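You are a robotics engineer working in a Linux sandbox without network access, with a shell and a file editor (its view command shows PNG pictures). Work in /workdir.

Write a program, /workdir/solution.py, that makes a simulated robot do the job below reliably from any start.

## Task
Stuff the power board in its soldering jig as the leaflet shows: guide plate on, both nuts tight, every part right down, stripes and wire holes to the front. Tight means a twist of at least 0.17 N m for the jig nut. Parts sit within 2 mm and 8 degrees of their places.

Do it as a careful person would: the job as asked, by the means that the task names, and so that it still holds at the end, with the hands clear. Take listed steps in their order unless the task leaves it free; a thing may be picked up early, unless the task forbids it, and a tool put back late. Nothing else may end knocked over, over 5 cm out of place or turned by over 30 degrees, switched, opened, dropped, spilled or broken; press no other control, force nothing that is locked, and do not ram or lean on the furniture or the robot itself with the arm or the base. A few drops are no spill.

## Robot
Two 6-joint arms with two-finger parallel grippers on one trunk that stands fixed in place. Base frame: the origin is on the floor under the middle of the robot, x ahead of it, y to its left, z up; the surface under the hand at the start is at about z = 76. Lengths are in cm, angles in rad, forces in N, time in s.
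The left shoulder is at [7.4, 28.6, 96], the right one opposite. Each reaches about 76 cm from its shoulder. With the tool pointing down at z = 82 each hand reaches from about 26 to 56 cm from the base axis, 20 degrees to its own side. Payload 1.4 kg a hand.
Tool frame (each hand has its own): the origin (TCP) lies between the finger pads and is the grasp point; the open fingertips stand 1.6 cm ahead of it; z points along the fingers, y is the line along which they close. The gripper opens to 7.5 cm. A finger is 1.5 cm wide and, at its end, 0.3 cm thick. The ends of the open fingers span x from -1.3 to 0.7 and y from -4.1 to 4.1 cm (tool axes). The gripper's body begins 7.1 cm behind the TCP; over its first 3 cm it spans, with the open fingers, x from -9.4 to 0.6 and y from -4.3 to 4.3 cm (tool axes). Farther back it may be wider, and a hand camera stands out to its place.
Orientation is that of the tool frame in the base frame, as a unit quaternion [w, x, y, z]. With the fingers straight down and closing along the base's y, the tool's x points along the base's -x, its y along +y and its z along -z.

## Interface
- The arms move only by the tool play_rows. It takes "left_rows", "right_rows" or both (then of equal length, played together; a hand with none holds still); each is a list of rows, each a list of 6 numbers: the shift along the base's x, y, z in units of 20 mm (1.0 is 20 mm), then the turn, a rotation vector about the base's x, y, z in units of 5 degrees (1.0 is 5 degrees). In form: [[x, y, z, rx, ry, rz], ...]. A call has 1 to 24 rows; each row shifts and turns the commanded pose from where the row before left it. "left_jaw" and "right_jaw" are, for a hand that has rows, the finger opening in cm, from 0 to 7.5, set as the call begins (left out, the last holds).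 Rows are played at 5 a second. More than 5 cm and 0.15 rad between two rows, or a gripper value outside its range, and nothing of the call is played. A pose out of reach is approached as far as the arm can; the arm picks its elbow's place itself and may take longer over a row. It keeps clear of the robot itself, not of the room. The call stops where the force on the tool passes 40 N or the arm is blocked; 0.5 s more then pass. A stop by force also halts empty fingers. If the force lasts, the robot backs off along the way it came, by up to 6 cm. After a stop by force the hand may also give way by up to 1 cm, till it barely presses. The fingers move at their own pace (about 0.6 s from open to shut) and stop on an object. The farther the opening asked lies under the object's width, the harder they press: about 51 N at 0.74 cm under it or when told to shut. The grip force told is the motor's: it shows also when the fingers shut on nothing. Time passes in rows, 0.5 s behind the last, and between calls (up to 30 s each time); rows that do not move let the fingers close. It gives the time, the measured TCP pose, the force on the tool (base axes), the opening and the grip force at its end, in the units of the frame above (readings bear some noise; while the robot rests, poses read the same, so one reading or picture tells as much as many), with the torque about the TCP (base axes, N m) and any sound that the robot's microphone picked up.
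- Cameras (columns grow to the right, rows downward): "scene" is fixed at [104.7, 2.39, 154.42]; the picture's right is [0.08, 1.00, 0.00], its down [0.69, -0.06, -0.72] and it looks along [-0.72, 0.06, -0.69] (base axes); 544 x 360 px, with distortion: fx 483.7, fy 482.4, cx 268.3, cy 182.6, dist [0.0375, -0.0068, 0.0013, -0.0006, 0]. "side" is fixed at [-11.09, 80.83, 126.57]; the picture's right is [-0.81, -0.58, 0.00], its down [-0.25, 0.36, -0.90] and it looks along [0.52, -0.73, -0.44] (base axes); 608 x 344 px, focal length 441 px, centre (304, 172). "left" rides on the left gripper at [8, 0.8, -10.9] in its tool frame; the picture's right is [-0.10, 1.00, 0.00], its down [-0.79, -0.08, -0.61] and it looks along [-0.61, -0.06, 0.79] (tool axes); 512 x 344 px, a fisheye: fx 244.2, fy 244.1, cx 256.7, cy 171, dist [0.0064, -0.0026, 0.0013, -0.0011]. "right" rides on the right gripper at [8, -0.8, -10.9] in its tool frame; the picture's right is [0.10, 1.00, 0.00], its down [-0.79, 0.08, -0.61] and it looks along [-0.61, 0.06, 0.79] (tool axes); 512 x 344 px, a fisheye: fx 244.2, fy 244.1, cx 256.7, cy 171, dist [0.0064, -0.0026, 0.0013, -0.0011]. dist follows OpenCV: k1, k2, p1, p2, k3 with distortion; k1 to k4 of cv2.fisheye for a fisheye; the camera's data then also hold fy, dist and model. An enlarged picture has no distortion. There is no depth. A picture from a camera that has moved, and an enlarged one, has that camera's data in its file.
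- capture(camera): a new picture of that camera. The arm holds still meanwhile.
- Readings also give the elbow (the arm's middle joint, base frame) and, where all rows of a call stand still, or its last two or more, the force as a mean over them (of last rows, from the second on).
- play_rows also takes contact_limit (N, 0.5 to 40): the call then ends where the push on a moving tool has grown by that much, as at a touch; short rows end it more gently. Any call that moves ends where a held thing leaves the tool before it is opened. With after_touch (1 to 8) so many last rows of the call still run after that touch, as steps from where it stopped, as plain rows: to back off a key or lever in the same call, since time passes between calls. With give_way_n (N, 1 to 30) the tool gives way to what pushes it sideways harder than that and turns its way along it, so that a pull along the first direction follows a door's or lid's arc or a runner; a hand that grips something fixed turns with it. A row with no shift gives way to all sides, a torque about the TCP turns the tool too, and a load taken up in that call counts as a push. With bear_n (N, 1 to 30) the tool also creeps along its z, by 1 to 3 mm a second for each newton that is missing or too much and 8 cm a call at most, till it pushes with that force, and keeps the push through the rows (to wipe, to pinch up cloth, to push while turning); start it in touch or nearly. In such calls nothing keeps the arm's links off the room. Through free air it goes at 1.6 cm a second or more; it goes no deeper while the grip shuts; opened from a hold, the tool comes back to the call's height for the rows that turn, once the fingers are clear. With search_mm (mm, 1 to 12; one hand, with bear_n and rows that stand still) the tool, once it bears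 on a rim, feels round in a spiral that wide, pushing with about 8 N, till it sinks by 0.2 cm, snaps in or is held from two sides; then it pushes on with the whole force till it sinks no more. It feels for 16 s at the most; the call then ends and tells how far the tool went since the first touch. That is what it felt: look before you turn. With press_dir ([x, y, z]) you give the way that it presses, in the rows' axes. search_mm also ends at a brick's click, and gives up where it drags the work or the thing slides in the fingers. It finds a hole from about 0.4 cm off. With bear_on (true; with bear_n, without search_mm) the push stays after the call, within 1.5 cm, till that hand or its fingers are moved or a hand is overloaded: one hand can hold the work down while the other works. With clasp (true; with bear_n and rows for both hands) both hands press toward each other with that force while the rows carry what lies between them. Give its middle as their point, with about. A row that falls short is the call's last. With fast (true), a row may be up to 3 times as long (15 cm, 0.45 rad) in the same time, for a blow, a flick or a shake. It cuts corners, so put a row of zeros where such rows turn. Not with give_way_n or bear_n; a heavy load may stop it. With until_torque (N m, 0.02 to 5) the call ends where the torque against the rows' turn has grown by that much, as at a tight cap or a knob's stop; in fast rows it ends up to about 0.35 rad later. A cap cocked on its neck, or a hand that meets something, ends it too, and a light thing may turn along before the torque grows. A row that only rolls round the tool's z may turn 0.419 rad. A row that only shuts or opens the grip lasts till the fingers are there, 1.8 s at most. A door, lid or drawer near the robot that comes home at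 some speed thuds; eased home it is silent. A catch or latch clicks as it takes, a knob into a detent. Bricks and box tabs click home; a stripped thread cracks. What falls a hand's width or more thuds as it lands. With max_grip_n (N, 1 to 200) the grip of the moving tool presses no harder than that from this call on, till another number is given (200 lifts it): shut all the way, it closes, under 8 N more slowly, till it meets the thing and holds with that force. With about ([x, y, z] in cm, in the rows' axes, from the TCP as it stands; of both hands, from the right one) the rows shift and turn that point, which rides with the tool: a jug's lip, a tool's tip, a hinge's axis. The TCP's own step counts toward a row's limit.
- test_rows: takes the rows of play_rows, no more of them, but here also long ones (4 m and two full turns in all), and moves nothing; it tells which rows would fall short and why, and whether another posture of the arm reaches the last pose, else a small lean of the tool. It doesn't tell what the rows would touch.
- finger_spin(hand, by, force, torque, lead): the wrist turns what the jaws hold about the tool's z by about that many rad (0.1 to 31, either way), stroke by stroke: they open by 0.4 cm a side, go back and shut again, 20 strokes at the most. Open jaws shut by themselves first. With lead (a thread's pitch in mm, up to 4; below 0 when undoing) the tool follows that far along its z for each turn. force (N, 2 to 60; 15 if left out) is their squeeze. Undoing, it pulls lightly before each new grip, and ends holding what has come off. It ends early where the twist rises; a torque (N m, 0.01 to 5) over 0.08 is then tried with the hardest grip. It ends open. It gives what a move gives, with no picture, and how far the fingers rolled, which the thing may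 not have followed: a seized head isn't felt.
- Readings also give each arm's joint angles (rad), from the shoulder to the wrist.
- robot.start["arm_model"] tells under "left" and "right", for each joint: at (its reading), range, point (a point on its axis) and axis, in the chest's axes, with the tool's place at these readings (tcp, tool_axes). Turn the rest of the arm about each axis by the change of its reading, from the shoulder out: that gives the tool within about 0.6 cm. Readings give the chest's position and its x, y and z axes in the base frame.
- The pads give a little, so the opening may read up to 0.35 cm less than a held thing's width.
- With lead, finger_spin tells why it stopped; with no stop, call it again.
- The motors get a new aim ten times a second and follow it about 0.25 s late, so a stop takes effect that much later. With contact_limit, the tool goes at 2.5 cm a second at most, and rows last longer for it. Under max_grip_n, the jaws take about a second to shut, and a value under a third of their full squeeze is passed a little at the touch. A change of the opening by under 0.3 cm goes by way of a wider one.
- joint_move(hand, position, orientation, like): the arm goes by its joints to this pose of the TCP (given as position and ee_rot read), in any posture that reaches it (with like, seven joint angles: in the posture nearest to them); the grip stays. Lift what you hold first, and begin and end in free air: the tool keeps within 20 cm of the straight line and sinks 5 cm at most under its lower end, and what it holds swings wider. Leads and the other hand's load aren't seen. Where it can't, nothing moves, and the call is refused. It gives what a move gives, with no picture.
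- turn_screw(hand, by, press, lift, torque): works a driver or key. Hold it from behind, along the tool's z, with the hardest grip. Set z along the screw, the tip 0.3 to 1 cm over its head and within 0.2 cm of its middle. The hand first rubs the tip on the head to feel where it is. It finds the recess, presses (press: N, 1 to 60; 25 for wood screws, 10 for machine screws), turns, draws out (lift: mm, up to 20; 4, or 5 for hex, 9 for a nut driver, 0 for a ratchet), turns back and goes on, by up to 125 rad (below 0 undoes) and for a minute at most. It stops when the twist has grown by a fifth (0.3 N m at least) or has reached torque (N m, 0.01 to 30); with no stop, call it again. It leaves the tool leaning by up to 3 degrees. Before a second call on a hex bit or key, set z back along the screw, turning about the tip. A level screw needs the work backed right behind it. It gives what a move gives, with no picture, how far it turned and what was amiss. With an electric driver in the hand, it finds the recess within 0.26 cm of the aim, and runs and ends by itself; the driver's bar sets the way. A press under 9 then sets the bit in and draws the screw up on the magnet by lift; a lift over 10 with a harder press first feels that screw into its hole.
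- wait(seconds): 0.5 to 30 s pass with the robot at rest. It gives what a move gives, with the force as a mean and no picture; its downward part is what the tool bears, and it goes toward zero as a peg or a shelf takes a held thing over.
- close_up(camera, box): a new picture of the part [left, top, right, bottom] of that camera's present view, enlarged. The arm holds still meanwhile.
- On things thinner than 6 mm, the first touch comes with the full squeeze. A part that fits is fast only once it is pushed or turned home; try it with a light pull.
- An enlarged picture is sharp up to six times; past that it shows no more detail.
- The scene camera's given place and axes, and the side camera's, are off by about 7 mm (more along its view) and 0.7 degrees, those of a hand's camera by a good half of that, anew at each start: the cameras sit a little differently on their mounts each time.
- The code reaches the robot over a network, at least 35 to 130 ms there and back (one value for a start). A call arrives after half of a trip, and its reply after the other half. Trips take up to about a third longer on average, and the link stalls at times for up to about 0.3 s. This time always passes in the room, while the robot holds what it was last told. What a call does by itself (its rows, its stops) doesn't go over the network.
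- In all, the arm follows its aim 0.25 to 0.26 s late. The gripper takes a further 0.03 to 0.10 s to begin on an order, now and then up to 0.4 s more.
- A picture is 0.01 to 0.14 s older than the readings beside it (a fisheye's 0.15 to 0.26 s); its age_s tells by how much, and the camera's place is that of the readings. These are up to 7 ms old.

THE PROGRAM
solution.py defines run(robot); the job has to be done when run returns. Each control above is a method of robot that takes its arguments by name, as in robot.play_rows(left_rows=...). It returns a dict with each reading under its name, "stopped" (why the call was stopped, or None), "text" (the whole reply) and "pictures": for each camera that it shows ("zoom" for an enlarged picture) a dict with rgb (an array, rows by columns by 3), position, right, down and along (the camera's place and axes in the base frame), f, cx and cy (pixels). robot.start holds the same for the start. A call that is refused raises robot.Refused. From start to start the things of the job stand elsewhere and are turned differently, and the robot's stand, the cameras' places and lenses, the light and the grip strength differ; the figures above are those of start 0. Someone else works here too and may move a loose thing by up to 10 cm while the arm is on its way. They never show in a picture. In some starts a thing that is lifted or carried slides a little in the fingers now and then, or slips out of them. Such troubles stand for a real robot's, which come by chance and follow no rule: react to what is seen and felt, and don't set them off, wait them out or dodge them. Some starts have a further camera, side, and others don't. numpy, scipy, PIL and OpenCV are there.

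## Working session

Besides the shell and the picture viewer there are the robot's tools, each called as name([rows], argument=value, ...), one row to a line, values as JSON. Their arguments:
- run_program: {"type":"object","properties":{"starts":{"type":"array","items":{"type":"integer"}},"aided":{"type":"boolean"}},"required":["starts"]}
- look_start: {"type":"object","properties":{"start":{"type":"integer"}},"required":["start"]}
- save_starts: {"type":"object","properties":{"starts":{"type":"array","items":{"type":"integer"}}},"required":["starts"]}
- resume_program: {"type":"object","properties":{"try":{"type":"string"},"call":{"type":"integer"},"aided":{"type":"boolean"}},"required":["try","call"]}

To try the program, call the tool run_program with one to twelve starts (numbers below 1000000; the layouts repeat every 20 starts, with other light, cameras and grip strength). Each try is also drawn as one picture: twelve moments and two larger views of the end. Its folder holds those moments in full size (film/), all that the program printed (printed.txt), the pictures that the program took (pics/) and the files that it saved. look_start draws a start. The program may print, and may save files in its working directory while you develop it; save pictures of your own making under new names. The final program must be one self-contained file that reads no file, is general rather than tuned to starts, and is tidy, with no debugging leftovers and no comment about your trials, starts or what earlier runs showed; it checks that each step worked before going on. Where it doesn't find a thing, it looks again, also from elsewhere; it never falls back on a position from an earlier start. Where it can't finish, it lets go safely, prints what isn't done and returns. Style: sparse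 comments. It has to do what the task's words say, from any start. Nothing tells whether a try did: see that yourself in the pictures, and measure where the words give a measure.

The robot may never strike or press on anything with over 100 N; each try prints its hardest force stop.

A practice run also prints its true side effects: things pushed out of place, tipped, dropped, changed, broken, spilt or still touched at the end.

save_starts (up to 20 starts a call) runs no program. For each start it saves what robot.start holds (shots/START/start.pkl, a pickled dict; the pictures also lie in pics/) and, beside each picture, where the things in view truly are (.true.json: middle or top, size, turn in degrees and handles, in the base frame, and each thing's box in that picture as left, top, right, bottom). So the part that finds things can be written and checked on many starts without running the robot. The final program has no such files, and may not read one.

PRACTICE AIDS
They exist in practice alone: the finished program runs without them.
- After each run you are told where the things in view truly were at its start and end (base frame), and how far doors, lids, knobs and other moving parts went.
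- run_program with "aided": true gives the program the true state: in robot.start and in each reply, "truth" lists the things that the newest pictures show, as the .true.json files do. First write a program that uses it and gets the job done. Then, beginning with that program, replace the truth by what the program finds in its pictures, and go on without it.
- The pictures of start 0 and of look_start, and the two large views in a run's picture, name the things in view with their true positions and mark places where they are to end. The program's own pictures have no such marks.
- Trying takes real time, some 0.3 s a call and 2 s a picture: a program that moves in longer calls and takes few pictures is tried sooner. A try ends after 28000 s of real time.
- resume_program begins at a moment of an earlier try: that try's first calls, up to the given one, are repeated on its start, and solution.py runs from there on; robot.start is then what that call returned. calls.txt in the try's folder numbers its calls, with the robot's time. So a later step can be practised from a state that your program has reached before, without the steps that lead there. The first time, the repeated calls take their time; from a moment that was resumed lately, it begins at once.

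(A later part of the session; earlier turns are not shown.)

```bash
cd /workdir; sed -n 420,600p src/d_job.py; cat harness.py; cat x4.py; cat k6.py; cat e1.py
```

```text
                angle -= self.twist(arm, axis, 3.5, 1.5, rest=2)
            if arm.torque > TIGHT and arm.squeeze > 10:
                return True
        return False

    def tighten(self, stud, axis, arm, lean, first, last):
        """Runs a nut down with a light grip and tightens it with a firm one."""
        height, unseen, tight = 2.0, 0, False
        if apart(arm.tool, axis) > 2 or arm.tool[2, 3] > axis[2, 3] + 4:
            self.travel(arm, turned(axis, 4.0, first) @ NUT.pinch(lean), jaw=NUT.length + 2)
        for _ in range(45):
            seen = self.regrip(axis, height, arm, lean, first)
            height, unseen = seen or height, unseen + 1 if seen is None else 0
            if unseen == 4:
                self.nutted.discard(stud)
                break
            if height - (first - last) / 3600 > TIGHT_NUT_TOP + 0.06 and seen:
                arm.grip(NUT.length - 0.3, rows=2)
                self.twist(arm, axis, first - last, 16, fast=True)
            elif self.firm_stroke(arm, axis, first - last) and height < TIGHT_NUT_TOP + 0.15:
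                tight = True
                break
        self.let_go(arm, 2.0, 3)
        if not tight:
            raise Trouble("a nut won't go tight")

    def fit_nut(self, stud):
        for arm in self.arms:
            if not arm.calibrated:
                self.calibrate(arm)
        axis = self.plate.place @ pose((*stud, 0))
        room = self.turning_room(axis)
        if stud not in self.nutted:
            self.wanted[NUT.name] = len(STUDS) - len(self.nutted)
            self.start_nut(axis, *room)
            self.nutted.add(stud)
            self.wanted[NUT.name] -= 1
        self.tighten(stud, axis, *room)

    # The parts

    def home(self, kind, window):
        return self.plate.place @ pose((*window, BOARD_TOP + kind.height))

    def least_lean(self, arm, kind, *places):
        for lean in LEANS:
            grasps, stretch = [T @ kind.pinch(lean) for T in places], 0.962 if lean < 39 else 0.978
            if all(arm.reaches(T, stretch) and arm.reaches(raised(T, self.clear + kind.hang - T[2, 3])) for T in grasps):
                return lean
        return np.inf

    def best_way(self, kind, home):
        """The lean, the arm and the piece that take a loose part to its place with the least stretching."""
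        ways = [(self.least_lean(arm, kind, piece.place, home), arm, piece) for arm in self.arms for piece in self.pieces(kind)]
        way = min(ways, key=lambda way: way[0] + 0.25 * self.least_lean(way[1], kind, home) + 20 * self.doubts(way[2]))
        if np.isinf(way[0]):
            raise Trouble("no arm reaches both a %s and its window" % kind.name)
        return way

    def lower_in(self, arm, aim, other_corner):
        """Lowers the tipped part into its window, draws its lowest corner into the window's corner and rights it.
        Tells whether it felt the part go right down."""
        part = arm.load
        half = np.array([part.length, part.width]) * (0.354 if part.round_ else 0.5)
        rise = min(0.3, 0.36 * half.min())
        # The front corner leads, unless tipping forward would take the camera down to the plate's level.
        front = tipped(aim, np.r_[-arm.way * half[0], -half[1], -part.height], 0, 1.5, rise) @ inv(arm.local) @ inv(arm.eye)
        low = front[2, 3] < self.plate.place[2, 3] + 1.8
        toward = np.array([-arm.way, 1 if low != other_corner else -1])
        corner = np.r_[toward * half, -part.height]

        def step(T, rows, *push):
            return T, np.multiply(push or 0, (*toward, -1)), rows

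        def at(inward, height):
            return tipped(aim, corner, inward, height, rise)

        def level():
            return arm.held_off(aim, corner)[2]

        self.line_up(arm, at(0, 1.1), 0.45, (0.12, 0.12, 0.25, 1.5, 1.5, 0.6), corner)
        for _ in range(3):
            if level() > 1.25:
                arm.dip(level() - 1.08, free=True)
        arm.creep([step(at(0.22, min(0.8, level() - 0.1)), 2), step(at(0.22, 0.55 - rise), 2)], corner)
        for down in (1, 2):
            if level() > 0.85 - rise:
                arm.creep([step(at(0.22, 0.55 - rise), 3, 0, 0, down)], corner)
        if level() > 0.85:
            return False
        z = min(level(), 0.85 - rise) - 0.1
        arm.creep([step(at((-0.1, 0.22), z), 3, 2.5, 0, 0.7), step(at(-0.1, z - 0.05), 3, 0.8, 2.5, 0.7),
                   step(at((-0.2, -0.1), z - 0.07), 2, 2.5, 1.2, 0.7)], corner)
        arm.bear([step(at(0, z), 1, 2, 2, 1.5), step(raised(aim, 0.35), 5, 1.5, 1.5, 2)], corner)
        arm.creep([step(raised(aim, -0.1), 3, 1, 1, 4), step(raised(aim, -0.2), 2, 0, 0, 5)], corner)
        if 0.1 < level() < 0.4:
            self.glance(arm)
        return within(arm.held_off(aim, corner)[:3], (0.45, 0.5, 0.6)) and level() < 0.2

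    def insert(self, arm, home):
        """Tells whether it felt the held part go right down into its window."""
        for attempt, (shift, turn, other_corner) in enumerate(ATTEMPTS):
            try:
                if attempt:
                    self.lift(arm, 1.5)
                if self.lower_in(arm, home @ pose((0, shift, 0.1), rz(turn * arm.load.round_)), other_corner):
                    return True
            except Slip:
                if norm(apply(arm.tool, PAD) - home[:3, 3]) > 1.5:
                    raise
                break
            except Trouble:
                if attempt == len(ATTEMPTS) - 1:
                    raise
        return False

    def seen_down(self, arm, kind, home):
        """Whether a part is seen right down in its place and facing the front."""
        for attempt in range(2):
            if attempt:
                self.lift(arm, 2.5)
            view = arm.look(Arm.MIDDLE)
            self.anchor(arm, view)
            self.hide_nearer(view, home)
            seen = kind.fit(view, view.world @ home, (0.15, 0.15, 0.4, 0.002, 0.002, kind.yaw_spread), 1.0)
            if seen is not None and within(offset(home, inv(view.world) @ seen), (0.25, 0.35, 0.25, 9, 9, 7)):
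                return True
        return False

    def fit_part(self, kind, window):
        self.take_stock(kind)
        lean, arm, piece = self.best_way(kind, self.home(kind, window))
        self.pick_small(arm, piece, lean)
        felt = 0
        for attempt in range(4):
            if attempt:
                piece.place = raised(self.home(kind, window), 0.3)
                self.travel(arm, raised(piece.place, 1.6) @ piece.pinch(lean), jaw=kind.length + 1.2)
                self.close_on(arm, piece, piece.pinch(lean))
            felt += self.insert(arm, self.home(kind, window))
            self.let_go(arm, 0.8, 2.5)
            if self.seen_down(arm, kind, self.home(kind, window)) or felt == 3:
                self.plate.blocks.append((*window, kind.length, kind.width, BOARD_TOP + kind.height))
                self.wanted[kind.name] -= 1
                return
        raise Defeat("a %s won't go right down in its window" % kind.name)

    def steps(self):
        return ([("finding the jig", self.survey), ("board", self.seat_board), ("guide plate", self.fit_plate)]
                + [("nut", self.fit_nut, stud) for stud in STUDS]
                + [(kind.name, self.fit_part, kind, window) for kind in PARTS for window in WINDOWS[kind.name]])


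def run(robot):
    job = Job(robot)
    steps = job.steps()
    failures = (Trouble, Defeat, robot.Refused, np.linalg.LinAlgError)
    try:
        while steps:
            job.persist(*steps[0][1:])
            steps.pop(0)
    except failures as failure:
        print("Stopped:", failure)
    try:
        job.withdraw()
    except failures as failure:
        print("The hands may not be clear:", failure)
    print("Not done: " + ", ".join(step[0] for step in steps) if steps else "The board is stuffed.")


import pickle, time, traceback, sys
np.set_printoptions(linewidth=200, suppress=True, precision=2)
class Dev:
    calls = 0; views = []; moves = []; clock = 0; n = 0; t0 = time.time(); infos = {}
def say(*a): print('[%d %.0fs]' % (Dev.calls, Dev.clock), *a, file=open('log.txt', 'a'))
def tell(*a): say(*a); print('[%d %.0fs]' % (Dev.calls, Dev.clock), *a)
def note(arm, word, home, corner):
    say(word, apply(inv(home) @ arm.tool @ arm.local, corner) - corner, arm.held_off(home), 'F', np.array(arm.reply[arm.side + '_ft_force']))
class Spy:
    def __init__(s, r): s._r = r; s.start = r.start; s.Refused = r.Refused
    def __getattr__(s, k):
        f = getattr(s._r, k)
        def g(**kw):
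            r = f(**kw); Dev.calls += 1; Dev.clock = r.get('clock', Dev.clock)
            if 'truth' in r: Dev.truth = r['truth']
            if r.get('stopped') or k not in ('play_rows', 'close_up', 'capture') or 'bear_n' in kw or 'sound' in r['text'] or 'heard' in r['text']:
                say('CALL', k, {a: b for a, b in kw.items() if 'rows' not in a}, [l for l in r['text'].split('\n') if not l.startswith(('left_', 'right_', 'chest', 'clock', 'left j', 'right j'))])
            return r
        return g
def flush():
    for v in Dev.views:
        im = v.rgb.copy()
        im[v.hidden > 0] = im[v.hidden > 0] * 0.8
        for T, e, share in v.marks:
            for u in v.project(T, e[:, :3]):
                if np.abs(u).max() < 3000: cv2.circle(im, (int(u[0] * 16), int(u[1] * 16)), 10, (255, 0, 255) if share > 0.6 else (255, 0, 0), -1, cv2.LINE_AA, 4)
        cv2.putText(im, '%d %s' % (v.call, ' '.join('%.2f' % m[2] for m in v.marks)), (4, 14), 0, 0.45, (255, 255, 0), 1)
        cv2.imwrite('o%04d.jpg' % v.call, im[:, :, ::-1])
        ok, png = cv2.imencode('.png', v.rgb)
        pickle.dump(dict(png=png, f=v.f, c=v.centre, world=v.world, marks=[(m[0], m[2]) for m in v.marks], **v.info), open('d%04d.pkl' % v.call, 'wb'))
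    Dev.views = []
_look, _fit, _play = Arm.look, View.fit, Arm.play
def look(s, *a, **k):
    flush()
    v = _look(s, *a, **k); v.call = Dev.calls; v.marks = []
    job = Dev.job
    v.info = dict(side=s.side, eye=s.eye, tool=s.tool, opening=s.opening, grey=s.grey, q=s.q, load=s.load and s.load.name, local=s.local,
                  plate=job.plate.place, jig=job.jig.place, blocks=list(job.plate.blocks))
    Dev.views.append(v); return v
def fit(s, T, model, spread, reaches=(6, 3, 1.5), *a, **k):
    T, share = _fit(s, T, model, spread, reaches, *a, **k)
    if reaches[-1] < 3 and reaches != (4, 2.5, 1.5, 1.5) and hasattr(s, 'marks'): s.marks.append((T, model(inv(T)[:3, 3]) if callable(model) else model, share))
    return T, share
def play(s, commands, *a, **k):
    q, c, b = s.q, s.command, s.band
    r = _play(s, commands, *a, **k)
    Dev.moves.append((Dev.calls, s.side, q, c, np.array(commands), s.q, b, k.get('free', True), s.tool, s.reply.get(s.side + '_ft_force') + s.reply[s.side + '_wrist_torque'] + s.reply[s.side + '_position'] + s.reply[s.side + '_joint angles'], sys._getframe(1).f_code.co_name))
    return r
Arm.look, View.fit, Arm.play = look, fit, play
def show(T): return np.r_[T[:3, 3], np.degrees(rotvec(T[:3, :3]))]
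def trace(cls, name, fmt):
    f = getattr(cls, name)
    def g(s, *a, **k):
        n = Dev.calls; r = f(s, *a, **k); say(name, fmt(s, a, k, r, Dev.calls - n)); return r
    setattr(cls, name, g)
trace(Arm, 'settle', lambda s, a, k, r, n: (bool(s.near(*a[:3], k.get('arc', False))), n, s.miss(a[0], a[2], k.get('arc', False))[0]))
trace(Arm, 'go', lambda s, a, k, r, n: (s.side, a[-1][:3, 3], 'miss', s.miss(a[-1], (0, 0, 0))[0]))
trace(Arm, 'grip', lambda s, a, k, r, n: (a, s.opening, s.squeeze))
trace(Arm, 'held_off', lambda s, a, k, r, n: r)
trace(Arm, 'dip', lambda s, a, k, r, n: a)
trace(Arm, 'creep', lambda s, a, k, r, n: (s.held_off(a[0][-1][0], a[1]), 'F', np.array(s.reply[s.side + '_ft_force'])))
trace(Arm, 'bear', lambda s, a, k, r, n: (len(a[0]), 'F', np.array(s.reply[s.side + '_ft_force']), 'Tz', s.torque, s.reply['stopped']))
trace(Job, 'sight_small', lambda s, a, k, r, n: (a[1].name, [offset(s.plate.place, T) for T in r]))
trace(Job, 'sight_large', lambda s, a, k, r, n: (a[1].name, offset(s.jig.place, a[1].place)))
trace(Job, 'take_stock', lambda s, a, k, r, n: n and [(p.name[:5], gap(s.plate.place, p.place)[:3]) for p in s.loose])
trace(Job, 'turning_room', lambda s, a, k, r, n: (r[0].side, r[1:]))
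trace(Job, 'best_way', lambda s, a, k, r, n: (r[0], r[1].side, r[2].place[:3, 3]))
trace(Job, 'regrip', lambda s, a, k, r, n: r)
trace(Job, 'twist', lambda s, a, k, r, n: (a[2], r, a[0].torque, a[0].squeeze))
trace(Job, 'firm_stroke', lambda s, a, k, r, n: r)
trace(Job, 'lower_in', lambda s, a, k, r, n: (r, n, a[2]))
trace(Job, 'seen_down', lambda s, a, k, r, n: (r, n))
trace(Job, 'anchor', lambda s, a, k, r, n: r)
_observe, _check, _bfit = Arm.observe, Job.check_load, Block.fit
def observe(s, view, *a, **k):
    T = s.tool; r = _observe(s, view, *a, **k); say('observe', s.side, -s.miss(T, (0, 0, 0))[0], view.points); return r
def check(s, arm, view, aloft):
    L = arm.local; _check(s, arm, view, aloft); say('load', arm.load.name, aloft, 'NOT SEEN' if L is arm.local else offset(L, arm.local), '%.2f' % view.marks[-1][2], view.points)
def bfit(s, view, T, spread, sunk=0.0):
    r = _bfit(s, view, T, spread, sunk)
    if sunk: say('sunkfit', s.name, r is not None and offset(T, r), '%.2f' % view.share, view.points)
    return r
Arm.observe, Job.check_load, Block.fit = observe, check, bfit
def noisy(s, *a):
    Exception.__init__(s, *a); say('TROUBLE', *a)
Trouble.__init__ = noisy
def run(robot):
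    robot = Spy(robot)
    Dev.job = job = Job(robot)
    Dev.robot = robot
    try:
        script(job)
    except Exception:
        traceback.print_exc(file=sys.stdout)
    flush()
    pickle.dump(Dev.moves, open('moves.pkl', 'wb'))
    tell('END wall %.0f' % (time.time() - Dev.t0))
def script(job):
    out = []
    for i, step in enumerate(job.steps()):
        t, n = Dev.clock, Dev.calls
        say('STEP', step[0], step[2:][-1:])
        try:
            job.persist(*step[1:])
        except (Trouble, Defeat, Dev.robot.Refused, np.linalg.LinAlgError) as e:
            tell('FAILED', step[0], e)
            if i < 3: break
        out.append('%s %d' % (step[0][:5], Dev.calls - n))
    print(', '.join(out))
    job.withdraw()
import re,glob,pickle,numpy as np
exec(open('e1.py').read().split("if __name__")[0])
np.set_printoptions(precision=2,suppress=True,linewidth=200)
K={k.name:k for k in PARTS}
for run in ('026_start20','026_start21'):
    win=None
    for l in open('runs/%s/log.txt'%run):
        m=re.match(r'\[(\d+) \d+s\] STEP (.*) \(\((.*), (.*)\),\)',l)
        if m: name,win=m[2],(float(m[3]),float(m[4]))
        m=re.match(r'\[(\d+) \d+s\] (sunkfit|load .* False NOT)',l)
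        if not m: continue
        n=int(m[1]); v,d=rview(run,n); kind=K[name]
        home=d['plate']@pose((*win,BOARD_TOP+kind.height))
        eye=inv(v.world)[:3,3]; limit=norm(home[:2,3]-eye[:2])-1
        for x,y,w,h,top in d['blocks']:
            if norm(apply(d['plate'],(x,y,0))[:2]-eye[:2])<limit: v.hide(v.world@d['plate'],np.vstack([corners(x,y,w,h,0),corners(x,y,w,h,top)]),2)
        out=[]
        for dy,dz in ((0,0),(0,.45),(0.15,.45),(-0.15,.45),(0,0.65),(0.2,0.65)):
            H=home@pose((0,-dy,-dz)); s=kind.fit(v,v.world@H,(0.15,0.15,0.4,0.002,0.002,kind.yaw_spread),1.0)
            o=None if s is None else offset(H,inv(v.world)@s)
            out.append('   none   ' if s is None else '%5.2f %4.2f%s'%(o[1],o[2],'*' if within(o,(0.25,0.35,0.25,9,9,7)) else ' '))
        print(run[-2:],n,name[:7],m[2][:4],' | '.join(out))
exec(open('b1.py').read().split('\n\n')[0] if False else ''.join(open('b1.py').readlines()[:10]))
def show(T): return np.r_[T[:3, 3], np.degrees(rotvec(T[:3, :3]))]
def rview(run,n):
    d=pickle.load(open(f'runs/{run}/d{n:04d}.pkl','rb'))
    v=View(dict(rgb=cv2.imdecode(d['png'],1),f=d['f'],cx=d['c'][0],cy=d['c'][1])); v.d=d; v.world=d['world']
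    for way, hull in itertools.product((-1, 1), FINGER_HULLS): v.hide(d['eye'], (np.array(hull) + (0, d['opening'] / 2, 0)) * (1, way, 1))
    v.hide(d['eye'], GRIPPER_BODY)
    v.balance(d['grey']); v.name=run[4:]+':%d'%n
    return v
```

```bash
cd /workdir; cat src/a_look.py src/b_view.py
```

```text
# Colours relative to the fingers' grey: red against green, yellow against blue, brightness.
PALETTE = [("grey", (-0.05, -0.07, 0.19)), ("grey", (-0.03, -0.05, 0.28)), ("grey", (-0.04, -0.03, 0.08)),
           ("black", (0.0, 0.0, -0.03)), ("black", (0.0, 0.05, -0.15)), ("black", (0.15, 0.05, -0.1)),
           ("bench", (-0.27, 0.0, 0.06)), ("bench", (-0.2, 0.05, -0.05)),
           ("green", (-0.55, 0.0, 0.15)), ("green", (-0.9, 0.05, 0.1)), ("green", (-0.3, -0.02, 0.22)),
           ("green", (-0.55, 0.2, 0.05)),
           ("khaki", (0.03, 0.25, 0.22)), ("khaki", (0.04, 0.3, 0.12)),
           ("brown", (0.3, 0.2, 0.05)), ("brown", (0.38, 0.3, -0.05)), ("brown", (0.2, 0.12, 0.08)),
           ("pink", (0.18, 0.05, 0.23)), ("pink", (0.25, 0.12, 0.18)),
           ("red", (1.05, 0.55, 0.1)), ("orange", (0.75, 0.73, 0.15)),
           ("yellow", (0.24, 0.75, 0.17)),
           ("blue", (-0.25, -0.65, 0.1)), ("blue", (-0.05, -0.35, 0.03))]

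# The inner edge, tip and outer edge of a finger in tool axes, y measured from its pad.
FINGER = [((-2.29, 0.01, -0.43), (-0.55, 0, 1.6), 10), ((-0.55, 0, 1.6), (0.45, 0, 1.6), 6),
          ((0.48, 0.02, 1.67), (0.55, 0.17, 1.67), 3), ((0.6, 0.305, 1.42), (0.58, 0.84, -1.48), 10)]
FINGER_HULLS = [[(0.65, 0.3, 1.67), (0.5, 0, 1.67), (-0.55, 0, 1.6), (-2.3, 0, -0.4), (0.8, 0.75, -1.5), (0.8, 0, -1.5)],
                [(-2.3, 0, -0.4), (0.8, 0.75, -1.5), (0.8, 0, -1.5), (1.1, 2.6, -5), (1.1, 2.6, -7), (1.1, 0, -7), (-7, 0.2, -6)]]
GRIPPER_BODY = [(x, y, z) for x in (-9, 1.0) for y in (-5.5, 5.5) for z in (-6.9, -9)]
PAD = np.array([-0.2, 0, 1.2])


def finger_edges(opening):
    left = [line(*[np.multiply(p, (1, -1, 1)) - (0, opening / 2, 0) for p in (b, a)], n, 1) for a, b, n in FINGER]
    right = [line(*[np.add(p, (0, opening / 2, 0)) for p in (a, b)], n, 1) for a, b, n in FINGER]
    return np.vstack(left + right) * [1, 1, 1, 1, 1, 1, -1]


def hold(point, lean):
    """A grasp in a thing's axes: the fingers close along its length and the camera is at its front."""
    return pose(point, rz(90) @ ry(-lean) @ DOWN)


def inside(x, y, cx, cy, w, h):
    return (abs(x - cx) < w / 2) & (abs(y - cy) < h / 2)


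# The kit. Each thing's axes: x along its length, -y to its front, z up.

WINDOWS = {
    "two-way terminal": [(-7.2, -5.1)],
    "three-way terminal": [(-2.4, -5.1), (2.4, -5.1), (7.2, -5.1)],
    "relay": [(-8.0, -2.2), (-4.4, -2.2), (4.4, -2.2), (8.0, -2.2)],
    "small capacitor": [(4.4, 1.0), (7.8, 1.0)],
    "film capacitor": [(-8.0, 0.6), (-4.2, 0.6)],
    "ring choke": [(-2.0, 4.8)],
    "transformer": [(-7.2, 4.0)],
    "large capacitor": [(3.0, 4.5), (7.4, 4.5)],
}
SIZES = {"two-way terminal": (1.8, 1.4, 2.1), "three-way terminal": (2.4, 1.4, 2.1), "relay": (2.0, 1.6, 2.1),
         "small capacitor": (1.6, 1.6, 2.5), "film capacitor": (2.6, 1.2, 2.2), "ring choke": (2.8, 1.6, 3.3),
         "transformer": (4.2, 3.5, 3.1), "large capacitor": (2.5, 2.5, 3.5), "nut": (2.4, 2.4, 0.8)}
ROUND = ("small capacitor", "large capacitor")
STUDS = [(11.4, 1.8), (-11.4, 0.0)]
SINK = (0.0, 1.2, 3.4, 1.4)
HANDLE = (0.0, -2.0, 3.0, 1.4)
# Heights above the guide plate's top, once that is on.
BOARD_TOP, FOAM_TOP, MAT_TOP, TIGHT_NUT_TOP = -0.7, -2.2, -2.7, 1.36


class Large:
    cell, extent, levels, enough = 0.3, 15.5, (0,), 0.2
    hang, place = 3.0, None

    def image(self, view):
        return view.contrast(*self.colours)

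    def hide(self, view, T):
        view.hide(T, self.rim[:, :3], 4)
        x, y, w, h, top = self.blocks[0]
        view.hide(T, np.vstack([corners(x, y, w, h, 0), corners(x, y, w, h, top)]))

    def match(self, view, T, slack, level=False):
        """Refines a pose that is within about slack cm of the thing's. Gives None if the thing isn't there."""
        turn = 0.03 * slack + 0.005
        spread = np.r_[[slack] * 3, [0.003 if level else turn] * 2, turn]
        reach = min(20.0, slack * view.f / max(T[2, 3], 10))
        guesses = [T]
        if reach > 5:
            guesses.append(view.fit(T, self.border, spread, np.geomspace(reach, 4, 4), self.image(view) * 30)[0])
        T, _ = max((view.fit(T, self.edges, spread, (4, 2.5, 1.5, 1.5), view.redness) for T in guesses), key=lambda fit: fit[1])
        T, share = view.fit(T, self.edges, (1, 1, 1, 0.03, 0.03, 0.03) if level else spread, (1.5,), view.redness)
        view.covariance = view.covariance * self.doubt ** 2
        return T if share > 0.6 and view.points > 40 else None

    def match_held(self, view, T, pad=None):
        seen = self.match(view, T, 0.5)
        return self.match(view, T, 2.0) if seen is None else seen

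    def seek(self, view, centre, radius, yaws):
        """Searches a view for the thing lying level near a point."""
        for height in (0, 1.5, -1.5):
            fits, turns = [], (0, 180)[:1 + (np.ptp(yaws) > 180)]
            for T, turn in itertools.product(view.scan(self, centre + (0, 0, height), radius, yaws)[:1], turns):
                fit = self.match(view, view.world @ T @ pose(R=rz(turn)), 2.0)
                if fit is not None:
                    fits.append((view.points, fit))
            if fits:
                return self.match(view, max(fits, key=lambda f: f[0])[1], 0.3)
        return None


class Plate(Large):
    name, colours, doubt = "guide plate", ("khaki",), 2
    length, grasp = HANDLE[2], hold((*HANDLE[:2], 2.3), 0)
    openings = [(x, y, SIZES[k][0] + 0.08, SIZES[k][1] + 0.08, k in ROUND) for k in WINDOWS for x, y in WINDOWS[k]]
    openings.append((0.0, 1.2, 3.78, 1.78, False))
    rims = np.vstack([ring(x, y, w / 2, 0, 1) if round_ else outline(x, y, w, h, 0, 1) for x, y, w, h, round_ in openings])
    rim = outline(0, 0, 24.4, 13.4, 0, -1, 0.6)

    def __init__(self):
        self.blocks = [(*HANDLE, 2.2)]

    def edges(self, eye):
        return unblocked(np.vstack([self.rims, lowered(self.rim, 0.4 * facing(self.rim, eye))]), eye, self.blocks)

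    def border(self, eye):
        rim = signed(self.rim, -COLOUR)
        return unblocked(np.vstack([signed(self.rims[::2], COLOUR), rim, rim]), eye, self.blocks)

    def stencil(self, x, y):
        holes = np.any([inside(x, y, *o[:4]) for o in self.openings], axis=0)
        return 2.0 * (inside(x, y, 0, 0, 24.4, 13.4) & ~holes) - inside(x, y, 0, 0, 25.4, 14.4)


class Board(Large):
    name, colours, doubt = "board", ("green",), 2
    length, grasp = SINK[2], hold((*SINK[:2], 2.7), 6)
    legs = {"two-way terminal": [(-0.4, 0), (0.4, 0)], "three-way terminal": [(-0.75, 0), (0, 0), (0.75, 0)],
            "relay": corners(0, 0, 1.2, 0.8, 0)[:, :2], "small capacitor": [(0, -0.375), (0, 0.375)],
            "film capacitor": [(-1, 0), (1, 0)], "ring choke": corners(0, 0, 1.8, 0.8, 0)[:, :2],
            "transformer": corners(0, 0, 2.0, 2.5, 0)[:, :2], "large capacitor": [(0, -0.5), (0, 0.5)]}
    pads = np.vstack([ring(x + i, y + j, 0.23, 0, -1, 6) for k, pins in legs.items() for x, y in WINDOWS[k] for i, j in pins])
    rim = outline(0, 0, 20, 13, 0)
    blocks = [(*SINK, 2.6)]

    def edges(self, eye):
        return unblocked(np.vstack([self.pads, lowered(self.rim, 0.16 * facing(self.rim, eye))]), eye, self.blocks)

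    def border(self, eye):
        return signed(self.rim, -COLOUR)

    def stencil(self, x, y):
        return 2.0 * (inside(x, y, 0, 0, 20, 13) & ~inside(x, y, *SINK)) - inside(x, y, 0, 0, 22, 15)


class Jig(Large):
    name, colours, doubt = "jig", ("brown",), 5
    rim = outline(0, 0, 24.96, 14.96, 0)
    label = np.vstack([outline(0, -7.15, 6, 0.5, 0, -1, 0.2), line((3, -7.3, 0), (3, -7, 0), 14, -1),
                       line((-3, -7, 0), (-3, -7.3, 0), 14, -1)])

    def edges(self, eye):
        return np.vstack([signed(self.rim[~facing(self.rim, eye + (0, -2, 0))], -COLOUR), self.label])

    def border(self, eye):
        foot = lowered(self.rim, 1.7 * facing(self.rim, eye))
        return np.vstack([signed(foot[::2], -COLOUR), signed(self.label[-28:], COLOUR)])

    def stencil(self, x, y):
        frame = inside(x, y, 0, 0, 25, 15) & ~inside(x, y, 0, 0, 19.4, 12.4) & ~inside(x, y, 0, -7.15, 6, 0.6)
        return 2.0 * frame - (inside(x, y, 0, 0, 27, 17) & ~inside(x, y, 0, 0, 16, 9))


class Block:
    """A small thing. Its origin is the middle of its top."""
    cell, enough, round_, depth = 0.1, 0.5, False, 0.8
    yaws, yaw_spread, likely = np.arange(-75, 76, 15), 0.15, (24, 0, 0)

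    def __init__(self, name, *colours):
        self.name, self.colours = name, colours
        self.length, self.width, self.height = SIZES[name]
        self.extent = np.hypot(self.length, self.width) / 2 + 0.5
        self.levels, self.hang, self.rests = (0, -self.height), self.height + 0.7, FOAM_TOP + self.height

    def at(self, place):
        piece = copy.copy(self)
        piece.place = place
        return piece

    def pinch(self, lean):
        """A grasp whose fingertips reach about equally deep at any lean."""
        return hold((0, 0, 0.7 * np.sin(np.radians(lean - 12)) - self.depth), lean) @ pose(-PAD)

    def hide(self, view, T):
        top = ring(0, 0, self.length / 2, 0, n=12)[:, :3] if self.round_ else corners(0, 0, self.length, self.width, 0)
        view.hide(T, np.vstack([top, top - (0, 0, self.height + 0.5)]))

    def image(self, view):
        return view.contrast(*self.colours)

    def stencil(self, x, y):
        return 2.0 * inside(x, y, 0, 0, self.length, self.width) - inside(x, y, 0, 0, self.length + 0.8, self.width + 0.8)

    def border(self, eye):
        return signed(prism(eye, self.length, self.width, 0, -self.height, self.round_)[0], -COLOUR)

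    def edges(self, eye):
        return np.vstack(prism(eye, self.length - 0.04, self.width - 0.04, -0.01, 0.01 - self.height))

    def marked(self, view, T):
        """Whether the colours tell it from other things of a like outline."""
        return True

    def fit(self, view, T, spread, sunk=0.0):
        """Refines a pose, of which the lowest cm may be sunk out of sight. Gives None if the thing isn't there."""
        def shown(model):
            return lambda eye: (lambda edges: edges[edges[:, 2] > sunk - self.height - 0.1])(model(eye))

        prior, colour, pixels, slack = T, view.contrast(*self.colours) * 30, view.f / max(T[2, 3], 5), max(spread[:2])
        if slack > 0.3:
            T, _ = view.fit(T, shown(self.border), spread, np.geomspace(max(slack * pixels, 3), 3, 3), colour)
        T, share = view.fit(T, shown(self.edges), spread, (max(0.2 * pixels, 3), 3, 2, 1.5), colour, 3, prior)
        return T if share > 0.65 and view.points > 20 else None

    def match(self, view, T, slack, height=0.4):
        T = self.fit(view, T, (slack, slack, height, 0.002, 0.002, self.yaw_spread))
        return T if T is not None and self.marked(view, T) else None

    def match_held(self, view, T, pad=None):
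        """Refines its pose in the hand. Given the point that the pads hold, it may have slid or turned about that."""
        turn = self.yaw_spread if self.round_ else 0.008
        best = self.fit(view, T, (0.1, 0.2, 0.12, 0.008, 0.006, turn))
        points = 0 if best is None else view.points
        for pitch in () if pad is None or best is not None and view.share > 0.85 else (0, -12, 12):
            seen = self.fit(view, T @ pose(pad, rx(pitch)) @ pose(-pad), (0.2, 0.4, 0.5, 0.04, 0.015, turn))
            if seen is not None and view.share > 0.75 and view.points > 1.15 * points:
                if norm(apply(seen, pad) - apply(T, pad)) < 0.9:
                    best, points = seen, view.points
        return best


class Terminal(Block):
    """A block with wire holes in its front."""

    def __init__(self, name, holes, *colours):
        super().__init__(name, *colours)
        front = pose((0, -self.width / 2, 0), rx(90))
        rims = np.vstack([outline(x, -0.7, 0.4, 0.56, 0, 1, 0.14) for x in holes])
        self.holes = np.c_[apply(front, rims[:, :3]), rims[:, 3:6] @ front[:3, :3].T, rims[:, 6]]
        self.spots = np.array([[(x, -self.width / 2, z) for x in holes] for z in (-0.7, -1.5)])

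    def shows_front(self, eye):
        return bool(eye[1] < -0.3 * norm(eye))

    def edges(self, eye):
        body = prism(eye, self.length - 0.04, self.width - 0.04, -0.01, 0.06 - self.height)
        return np.vstack([*body] + [self.holes] * self.shows_front(eye))

    def marked(self, view, T):
        holes, wall = view.sample(view.project(T, self.spots))[..., 1]
        return not self.shows_front(inv(T)[:3, 3]) or (holes < 0.85 * wall).all()


class Choke(Block):
    depth, enough = 1.3, 0.35
    MIDDLE, CORE, WINDING = np.array([0, 0, -1.4]), 0.75, 0.45

    def __init__(self, *args):
        super().__init__(*args)
        self.levels = (-0.7, -1.6)

    def stencil(self, x, y):
        return 2.0 * inside(x, y, 0, 0, 2.2, 1.0) - inside(x, y, 0, 0, 3.2, 2.0)

    def border(self, eye):
        return self.edges(eye)

    def edges(self, eye):
        base = signed(prism(eye, self.length - 0.03, self.width - 0.04, -2.33, 0.01 - self.height)[0], 1)
        toward = (eye - base[:, :3]) / norm(eye - base[:, :3], axis=1, keepdims=True)
        passing = base[:, None, :3] + toward[:, None] * np.arange(0, 4, 0.2)[:, None] - self.MIDDLE
        base = base[(np.hypot(norm(passing[..., ::2], axis=2) - self.CORE, passing[..., 1]) > 0.65).all(1)]
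        a = np.radians(np.arange(-20, 201, 8))
        out, along = np.c_[np.cos(a), 0 * a, np.sin(a)], np.c_[-np.sin(a), 0 * a, np.cos(a)]
        core = self.MIDDLE + self.CORE * out
        side = np.cross(along, eye - core)
        side *= np.sign((side * out).sum(1, keepdims=True)) / norm(side, axis=1, keepdims=True)
        return np.vstack([base, np.c_[core + self.WINDING * side, np.cross(eye - core, side), np.full(len(a), -COLOUR)]])

    def marked(self, view, T):
        return view.share_of(T, line((-1.3, -0.8, -2.5), (1.3, -0.8, -2.5), 12), "black", "bench", "brown") > 0.6


class Can(Block):
    """An upright capacitor with a bright top in a dark rim, and a stripe down its front."""
    round_, enough, depth, yaws = True, 0.3, 1.1, np.zeros(1)

    def __init__(self, name, disc, stripe, *colours):
        super().__init__(name, *colours)
        self.disc, self.stripe, self.levels = disc, stripe, (0,)

    def image(self, view):
        brightness = np.log(view.smooth[..., 0] + 10)
        bright = np.clip(5 * (brightness - cv2.GaussianBlur(brightness, (0, 0), 5)), -1, 1)
        return np.where(view.where("grey", "blue", "black"), bright, 0)

    def stencil(self, x, y):
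        r = np.hypot(x, y)
        return 1.0 * (abs(r - self.disc + 0.2) < 0.15) - (abs(r - (self.disc + self.length / 2) / 2) < 0.09)

    def border(self, eye):
        disc = ring(0, 0, self.disc, 0, -1, 40)
        return disc[(disc[:, 1] > 0) | (abs(disc[:, 0]) > self.stripe + 0.05)]

    def edges(self, eye):
        r = self.length / 2
        rim = ring(0, 0, r - 0.02, -0.05, 1, 40)
        x, y = self.stripe, -np.sqrt(r ** 2 - self.stripe ** 2)
        stripe = [line((-x, y, -0.3), (-x, y, -self.height), 12, -1), line((x, y, -self.height), (x, y, -0.3), 12, -1),
                  line((-x, y, -self.height), (x, y, -self.height), 6, -1)]
        return np.vstack([self.border(eye), rim[~facing(rim, eye)]] + stripe * int(eye[1] < -abs(eye[0]) / 2))

    def marked(self, view, T):
        wall = np.vstack([ring(0, 0, self.length / 2, z) for z in (-0.3, -0.7, -1.1)])
        wall = wall[facing(wall, inv(T)[:3, 3]) & (abs(wall[:, 0]) > self.stripe + 0.1)]
        return view.share_of(T, np.vstack([wall, ring(0, 0, self.disc + 0.1, 0)]), *self.colours) > 0.3


class Knurled(Block):
    round_, depth, yaws, yaw_spread, likely = True, 0.25, np.zeros(1), 0.002, (-2, -7, 0)

    def __init__(self, *args):
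        super().__init__(*args)
        self.hang, self.rests = 2.2, MAT_TOP + 1.2

    def stencil(self, x, y):
        r = np.hypot(x, y)
        return 2.0 * (r < 1.2) - (r < 1.6)

    def edges(self, eye):
        top, foot = ring(0, 0, 1.228, -0.05, n=48), ring(0, 0, 1.246, -0.86, n=48)
        return np.vstack([top, foot[facing(foot, eye)], ring(0, 0, 0.316, 0, 1)])


NUT = Knurled("nut", "yellow", "khaki")
PARTS = [Terminal("two-way terminal", (-0.41, 0.41), "grey"), Terminal("three-way terminal", (-0.74, 0, 0.74), "green", "bench"),
         Block("relay", "orange", "red"), Can("small capacitor", 0.587, 0.305, "blue"), Block("film capacitor", "yellow"),
         Choke("ring choke", "orange", "yellow", "red"), Block("transformer", "blue"),
         Can("large capacitor", 1.04, 0.48, "black", "brown", "bench")]


class View:
    """An undistorted picture from a hand's camera. Poses given to it map a thing's axes to the camera's."""

    def __init__(self, picture):
        self.rgb = picture["rgb"]
        self.f = picture["f"]
        self.centre = np.array([picture["cx"], picture["cy"]])
        self.size = np.array(self.rgb.shape[1::-1])
        self.smooth = cv2.GaussianBlur(self.rgb.astype(np.float32), (0, 0), 0.7)
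        self.hidden = np.zeros(self.rgb.shape[:2], np.uint8)

    def project(self, T, X):
        Y = apply(T, X)
        return Y[..., :2] / np.maximum(Y[..., 2:], 0.5) * self.f + self.centre

    def hide(self, T, X, margin=3):
        hull = cv2.convexHull(np.clip(self.project(T, X), -5000, 5000).astype(np.int32))
        cv2.fillConvexPoly(self.hidden, hull, 1)
        cv2.polylines(self.hidden, [hull], True, 1, 2 * margin)

    def shows(self, u, margin=3):
        inside = ((u > margin) & (u < self.size - 1 - margin)).all(-1)
        i = np.clip(np.rint(u), 0, self.size - 1).astype(int)
        return inside & (self.hidden[i[..., 1], i[..., 0]] == 0)

    def sample(self, u, image=None):
        u = np.asarray(u, np.float32)
        flat = u.reshape(-1, 2)
        flat = np.resize(flat, (len(flat) // 1024 + 1, 1024, 2))
        image = self.smooth if image is None else image
        out = cv2.remap(image, flat, None, cv2.INTER_LINEAR, borderMode=cv2.BORDER_REPLICATE)
        return out.reshape((-1,) + image.shape[2:])[:u.size // 2].reshape(u.shape[:-1] + image.shape[2:])

    def normals(self, T, edges):
        u = self.project(T, edges[:, :3])
        t = self.project(T, edges[:, :3] + 0.01 * edges[:, 3:6]) - u
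        t /= norm(t, axis=1, keepdims=True) + 1e-9
        return u, np.c_[-t[:, 1], t[:, 0]]

    def find_edges(self, T, edges, reach, colour=None, least=2.0):
        """For each model point, the strongest step in the picture along its normal."""
        u, n = self.normals(T, edges)
        s = np.arange(-reach - 1, reach + 1.01, 0.5)
        t = np.c_[n[:, 1], -n[:, 0]]
        spots = u[:, None, None] + n[:, None, None] * s[:, None, None] + t[:, None, None] * np.array([-1.5, 0, 1.5])[:, None]
        profile = self.sample(spots).mean(2)
        if colour is not None:
            profile = np.where(np.abs(edges[:, 6:, None]) == COLOUR, self.sample(spots, colour).mean(2)[..., None], profile)
        step = profile[:, 2:] - profile[:, :-2]
        power = norm(step, axis=2) * (step.sum(2) * edges[:, 6:] >= 0)
        s = s[1:-1]
        k = np.arange(len(u))
        i = np.argmax((power * np.exp(-0.5 * (s / reach) ** 2))[:, 1:-1], axis=1) + 1
        for _ in range(2):
            i = np.clip(i + (power[k, i + 1] > power[k, i]) - (power[k, i - 1] > power[k, i]), 1, len(s) - 2)
        a, b, c = power[k, i - 1], power[k, i], power[k, i + 1]
        d = s[i] + 0.5 * np.clip(0.5 * (a - c) / np.minimum(a - 2 * b + c, -1e-6), -1, 1)
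        seen = self.shows(u)
        found = u + n * d[:, None]
        return found, n, seen, seen & (b > least) & self.shows(found)

    def fit(self, T, model, spread, reaches=(6, 3, 1.5), colour=None, least=2.0, prior=None):
        """Moves T till the model's edges lie on the picture's. Returns it with the share of points that agree."""
        prior = T if prior is None else prior
        weight = 1 / np.maximum(np.asarray(spread, float), 1e-6)
        for reach in reaches:
            edges = model(inv(T)[:3, 3]) if callable(model) else model
            found, n, seen, good = self.find_edges(T, edges, reach, colour, least)
            X, found, n = edges[good, :3], found[good], n[good]
            for _ in range(4):
                Y = apply(T, X)
                miss = ((Y[:, :2] / Y[:, 2:] * self.f + self.centre - found) * n).sum(1)
                g = np.c_[n, -(n * Y[:, :2]).sum(1) / Y[:, 2]] * self.f / Y[:, 2:] @ T[:3, :3]
                J = np.c_[g, np.cross(X, g)]
                w = 1 / (1 + (miss / max(0.5, reach / 3)) ** 2) / max(0.7, reach / 3) ** 2
                H = J.T @ (J * w[:, None]) + np.diag(weight ** 2)
                T = T @ nudge(-np.linalg.solve(H, J.T @ (w * miss) + weight ** 2 * gap(prior, T)))
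        self.covariance = inv(H)
        self.points = int((np.abs(miss) < 1).sum())
        self.share = self.points / max(seen.sum(), 12)
        return T, self.share

    def balance(self, grey):
        """Sorts the pixels by colour, given how the grey of the fingers looks."""
        c = self.smooth / (grey / grey.mean()).astype(np.float32)
        self.redness = np.maximum(c[..., 0] - c[..., 1], 0)
        total = c.sum(2) + 10
        self.tint = np.dstack([3 * (c[..., 0] - c[..., 1]) / total,
                               3 * ((c[..., 0] + c[..., 1]) / 2 - c[..., 2]) / total,
                               0.2 * np.log(total / (grey.sum() + 10), dtype=np.float32)])
        tints = np.array([t for _, t in PALETTE], np.float32)
        self.labels = np.argmax(self.tint @ tints.T - (tints ** 2).sum(1) / 2, axis=2)

    def where(self, *colours):
        return np.isin([name for name, _ in PALETTE], colours)[self.labels] & (self.hidden == 0)

    def share_of(self, T, points, *colours):
        """The share of these points in sight that have one of the colours."""
        u = self.project(T, points[:, :3])
        u = np.rint(u[self.shows(u)]).astype(int)
        return self.where(*colours)[u[:, 1], u[:, 0]].sum() / max(len(u), 1)

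    def contrast(self, *colours):
        """+1 on these colours, -1 on others, 0 where the view is hidden."""
        return cv2.GaussianBlur(2 * self.where(*colours).astype(np.float32) - (self.hidden == 0), (0, 0), 1.0)

    def scan(self, thing, centre, radius, yaws):
        """Level poses at the centre's height where the view is like a thing's stencil of +1 and -1, the best first."""
        n, m = int(radius / thing.cell), int(thing.extent / thing.cell)
        grid = np.stack(np.meshgrid(*[np.arange(-n - m, n + m + 1) * thing.cell] * 2), -1)
        X, image, layers = np.dstack([grid, 0 * grid[..., 0]]) + centre, thing.image(self), []
        for level in thing.levels:
            u = self.project(self.world, X + (0, 0, level))
            layers.append(self.sample(u, image) * (self.shows(u) & (apply(self.world, X)[..., 2] > 1)))
        top, scores = cv2.GaussianBlur(np.min(layers, 0).astype(np.float32), (0, 0), 3 * thing.cell), []
        for yaw in yaws:
            local = grid[n:-n, n:-n] @ rz(yaw)[:2, :2]
            form = thing.stencil(local[..., 0], local[..., 1]).astype(np.float32)
            form /= 2 * np.where(form > 0, (form > 0).sum(), (form < 0).sum())
            scores.append(cv2.matchTemplate(top, form, cv2.TM_CCORR))
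        best = np.max(scores, 0)
        peaks = np.argwhere((best > thing.enough) & (best == cv2.dilate(best, np.ones((15, 15)))))
        return [pose(X[j + m, i + m], rz(yaws[np.argmax([s[j, i] for s in scores])]))
                for j, i in sorted(peaks, key=lambda p: -best[tuple(p)])]
```

```bash
cd /workdir; cp -r src src_v7; sed -i 's/n=int(m\[1\]); v,d=rview(run,n); kind=K\[name\]/n=int(m[1]); v=rview(run,n); d=v.d; kind=K[name]/' k6.py; python k6.py; head -12 b1.py
```

```text
20 373 two-way sunk  0.01 -0.04* | -0.14 0.16* | -0.04 0.22* | -0.07 0.33  | -0.11 0.32  |    none   
20 456 three-w sunk -0.07 0.09* | -0.28 0.27  | -0.22 0.33  | -0.33 0.21* | -0.26 0.45  |    none   
20 486 three-w sunk -0.16 0.14* | -0.32 0.39  |    none    | -0.42 0.34  |    none    |    none   
20 507 three-w sunk -0.13 0.12* | -0.32 0.41  | -0.19 0.44  | -0.42 0.35  | -0.30 0.58  |    none   
20 531 relay sunk  0.00 0.02* | -0.23 0.05* | -0.19 0.15* | -0.10 0.43  | -0.23 0.25  | -0.15 0.35 
20 564 relay sunk -0.17 0.11* |    none    |    none    |    none    | -0.08 -0.00* |    none   
20 590 relay sunk -0.09 0.09* |    none    | -0.09 0.06* | -0.17 0.47  | -0.10 0.02* |  0.01 -0.14*
20 615 relay sunk -0.16 0.15* | -0.13 0.24* |    none    | -0.23 0.52  |    none    | -0.08 0.08*
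20 647 small c sunk -0.04 0.09* | -0.03 0.52  |    none    | -0.10 0.46  |    none    |    none   
20 675 small c sunk -0.04 0.11* | -0.02 0.53  |    none    | -0.10 0.46  |    none    |    none   
20 705 film ca sunk -0.05 0.05* | -0.05 0.13* |  0.02 0.18* | -0.13 0.09* |    none    |    none   
20 730 film ca sunk -0.08 0.08* | -0.10 0.33  |    none    | -0.14 0.31  |    none    |    none   
20 758 ring ch sunk -0.20 0.14* | -0.15 0.57  | -0.14 0.62  | -0.18 0.54  | -0.12 0.76  |    none   
20 797 large c sunk  0.02 0.07* |    none    |    none    | -0.08 0.49  |    none    |    none   
20 820 large c sunk    none    |    none    |    none    |    none    |    none    |    none   
20 822 large c sunk  0.01 0.12* |  0.01 0.56  |    none    | -0.02 0.50  |    none    |    none   
21 400 two-way sunk  0.02 -0.03* | -0.13 0.14* | -0.04 0.21* | -0.07 0.35  | -0.13 0.34  |    none   
21 422 three-w sunk -0.10 0.08* |    none    |    none    |    none    |    none    |    none   
21 454 three-w sunk -0.13 0.10* |    none    |    none    |    none    |    none    |    none   
21 475 three-w sunk -0.11 0.09* | -0.30 0.39  |    none    | -0.43 0.36  |    none    |    none   
21 496 relay load    none    |    none    |    none    |    none    |    none    |    none   
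21 506 relay load    none    |    none    |    none    |    none    |    none    |    none   
21 520 relay load    none    |    none    |    none    |    none    |    none    |    none   
21 543 relay load    none    |    none    |    none    |    none    |    none    |    none   
21 553 relay load    none    |    none    |    none    |    none    |    none    |    none   
21 580 relay load    none    |    none    |    none    |    none    |    none    |    none   
21 584 relay sunk -0.06 0.07* | -0.22 0.09* | -0.14 0.15* | -0.12 0.44  | -0.20 0.27  | -0.07 0.31 
21 606 relay sunk -0.10 0.09* |    none    |    none    |    none    |    none    |    none   
21 634 relay sunk -0.12 0.10* | -0.11 0.54  |    none    | -0.24 0.51  |    none    |    none   
21 660 relay sunk -0.13 0.12* | -0.12 0.55  | -0.27 0.14* | -0.25 0.53  | -0.34 0.24* |    none   
21 727 small c sunk -0.11 0.14* | -0.10 0.57  |    none    | -0.16 0.50  |    none    |    none   
21 752 small c sunk -0.10 0.15* | -0.07 0.58  |  0.00 0.64  | -0.14 0.51  | -0.04 0.74  |    none   
21 778 film ca sunk -0.07 0.06* | -0.20 0.21* | -0.11 0.25* | -0.18 0.14* |    none    |    none   
21 820 film ca sunk    none    | -0.04 0.03  | -0.06 0.06  | -0.02 -0.01  | -0.10 0.24  |  0.03 0.25 
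21 822 film ca sunk -0.10 0.07* |    none    |    none    |    none    |    none    | -0.08 0.06*
21 846 ring ch sunk -0.17 0.12* | -0.16 0.57  | -0.09 0.59  | -0.17 0.53  | -0.10 0.75  |    none   
21 880 transfo sunk -0.16 -0.10* | -0.15 0.35  |    none    | -0.30 0.35  |    none    |    none   
21 914 large c sunk -0.10 0.11* | -0.11 0.55  |  0.13 0.47  | -0.17 0.52  |    none    |    none   
21 936 large c sunk -0.12 0.10* | -0.11 0.55  |  0.01 0.57  | -0.23 0.52  | -0.09 0.73  |    none   
exec(open('dev.py').read())
def dview(run,n):
    d=pickle.load(open(glob.glob(f'runs/{run}*/d{n:04d}.pkl')[0],'rb'))
    v=View(dict(rgb=cv2.imdecode(d['png'],1),f=d['f'],cx=d['c'][0],cy=d['c'][1])); v.d=d
    v.world=d['eye']@inv(d['tool'])
    for way, hull in itertools.product((-1, 1), FINGER_HULLS):
        v.hide(d['eye'], (np.array(hull) + (0, d['opening'] / 2, 0)) * (1, way, 1))
    v.hide(d['eye'], GRIPPER_BODY)
    if d['grey'] is not None: v.balance(d['grey'])
    return v
```

```bash
cd /workdir; grep -E "STEP|lower_in|TROUBLE|seen_down" runs/026_start21/log.txt | cut -c1-110 | head -120
```

```text
[0 0s] STEP finding the jig ()
[18 25s] STEP board ()
[41 59s] STEP guide plate ()
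[72 110s] STEP nut ((11.4, 1.8),)
[280 431s] STEP nut ((-11.4, 0.0),)
[373 599s] STEP two-way terminal ((-7.2, -5.1),)
[396 639s] lower_in (np.True_, 9, False)
[400 642s] seen_down (True, 1)
[400 642s] STEP three-way terminal ((-2.4, -5.1),)
[418 670s] lower_in (np.True_, 9, False)
[422 673s] seen_down (True, 1)
[422 673s] STEP three-way terminal ((2.4, -5.1),)
[450 710s] lower_in (np.True_, 16, False)
[454 714s] seen_down (True, 1)
[454 714s] STEP three-way terminal ((7.2, -5.1),)
[471 740s] lower_in (np.True_, 9, False)
[475 744s] seen_down (True, 1)
[475 744s] STEP relay ((-8.0, -2.2),)
[496 780s] lower_in (np.False_, 12, False)
[506 793s] lower_in (np.False_, 9, False)
[520 810s] lower_in (np.False_, 13, False)
[531 824s] lower_in (np.False_, 10, False)
[543 840s] lower_in (np.False_, 11, True)
[553 854s] lower_in (np.False_, 9, False)
[567 871s] lower_in (np.False_, 13, False)
[580 888s] lower_in (np.False_, 12, False)
[584 892s] seen_down (True, 1)
[584 892s] STEP relay ((-4.4, -2.2),)
[602 921s] lower_in (np.True_, 10, False)
[606 925s] seen_down (True, 1)
[606 925s] STEP relay ((4.4, -2.2),)
[630 961s] lower_in (np.True_, 14, False)
[634 965s] seen_down (True, 1)
[634 965s] STEP relay ((8.0, -2.2),)
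[656 995s] lower_in (np.True_, 12, False)
[660 999s] seen_down (True, 1)
[660 999s] STEP small capacitor ((4.4, 1.0),)
[690 1036s] lower_in (np.False_, 21, False)
[706 1056s] lower_in (np.False_, 15, False)
[723 1077s] lower_in (np.True_, 16, False)
[727 1081s] seen_down (True, 1)
[727 1081s] STEP small capacitor ((7.8, 1.0),)
[748 1111s] lower_in (np.True_, 13, False)
[752 1115s] seen_down (True, 1)
[752 1115s] STEP film capacitor ((-8.0, 0.6),)
[774 1152s] lower_in (np.True_, 12, False)
[778 1155s] seen_down (True, 1)
[778 1155s] STEP film capacitor ((-4.2, 0.6),)
[802 1190s] lower_in (np.False_, 14, False)
[816 1209s] lower_in (np.True_, 13, False)
[822 1215s] seen_down (True, 3)
[822 1215s] STEP ring choke ((-2.0, 4.8),)
[842 1247s] lower_in (np.True_, 11, False)
[846 1251s] seen_down (True, 1)
[846 1251s] STEP transformer ((-7.2, 4.0),)
[876 1297s] lower_in (np.True_, 13, False)
[880 1300s] seen_down (True, 1)
[880 1300s] STEP large capacitor ((3.0, 4.5),)
[910 1344s] lower_in (np.True_, 12, False)
[914 1348s] seen_down (True, 1)
[914 1348s] STEP large capacitor ((7.4, 4.5),)
[932 1375s] lower_in (np.True_, 9, False)
[936 1379s] seen_down (True, 1)
```

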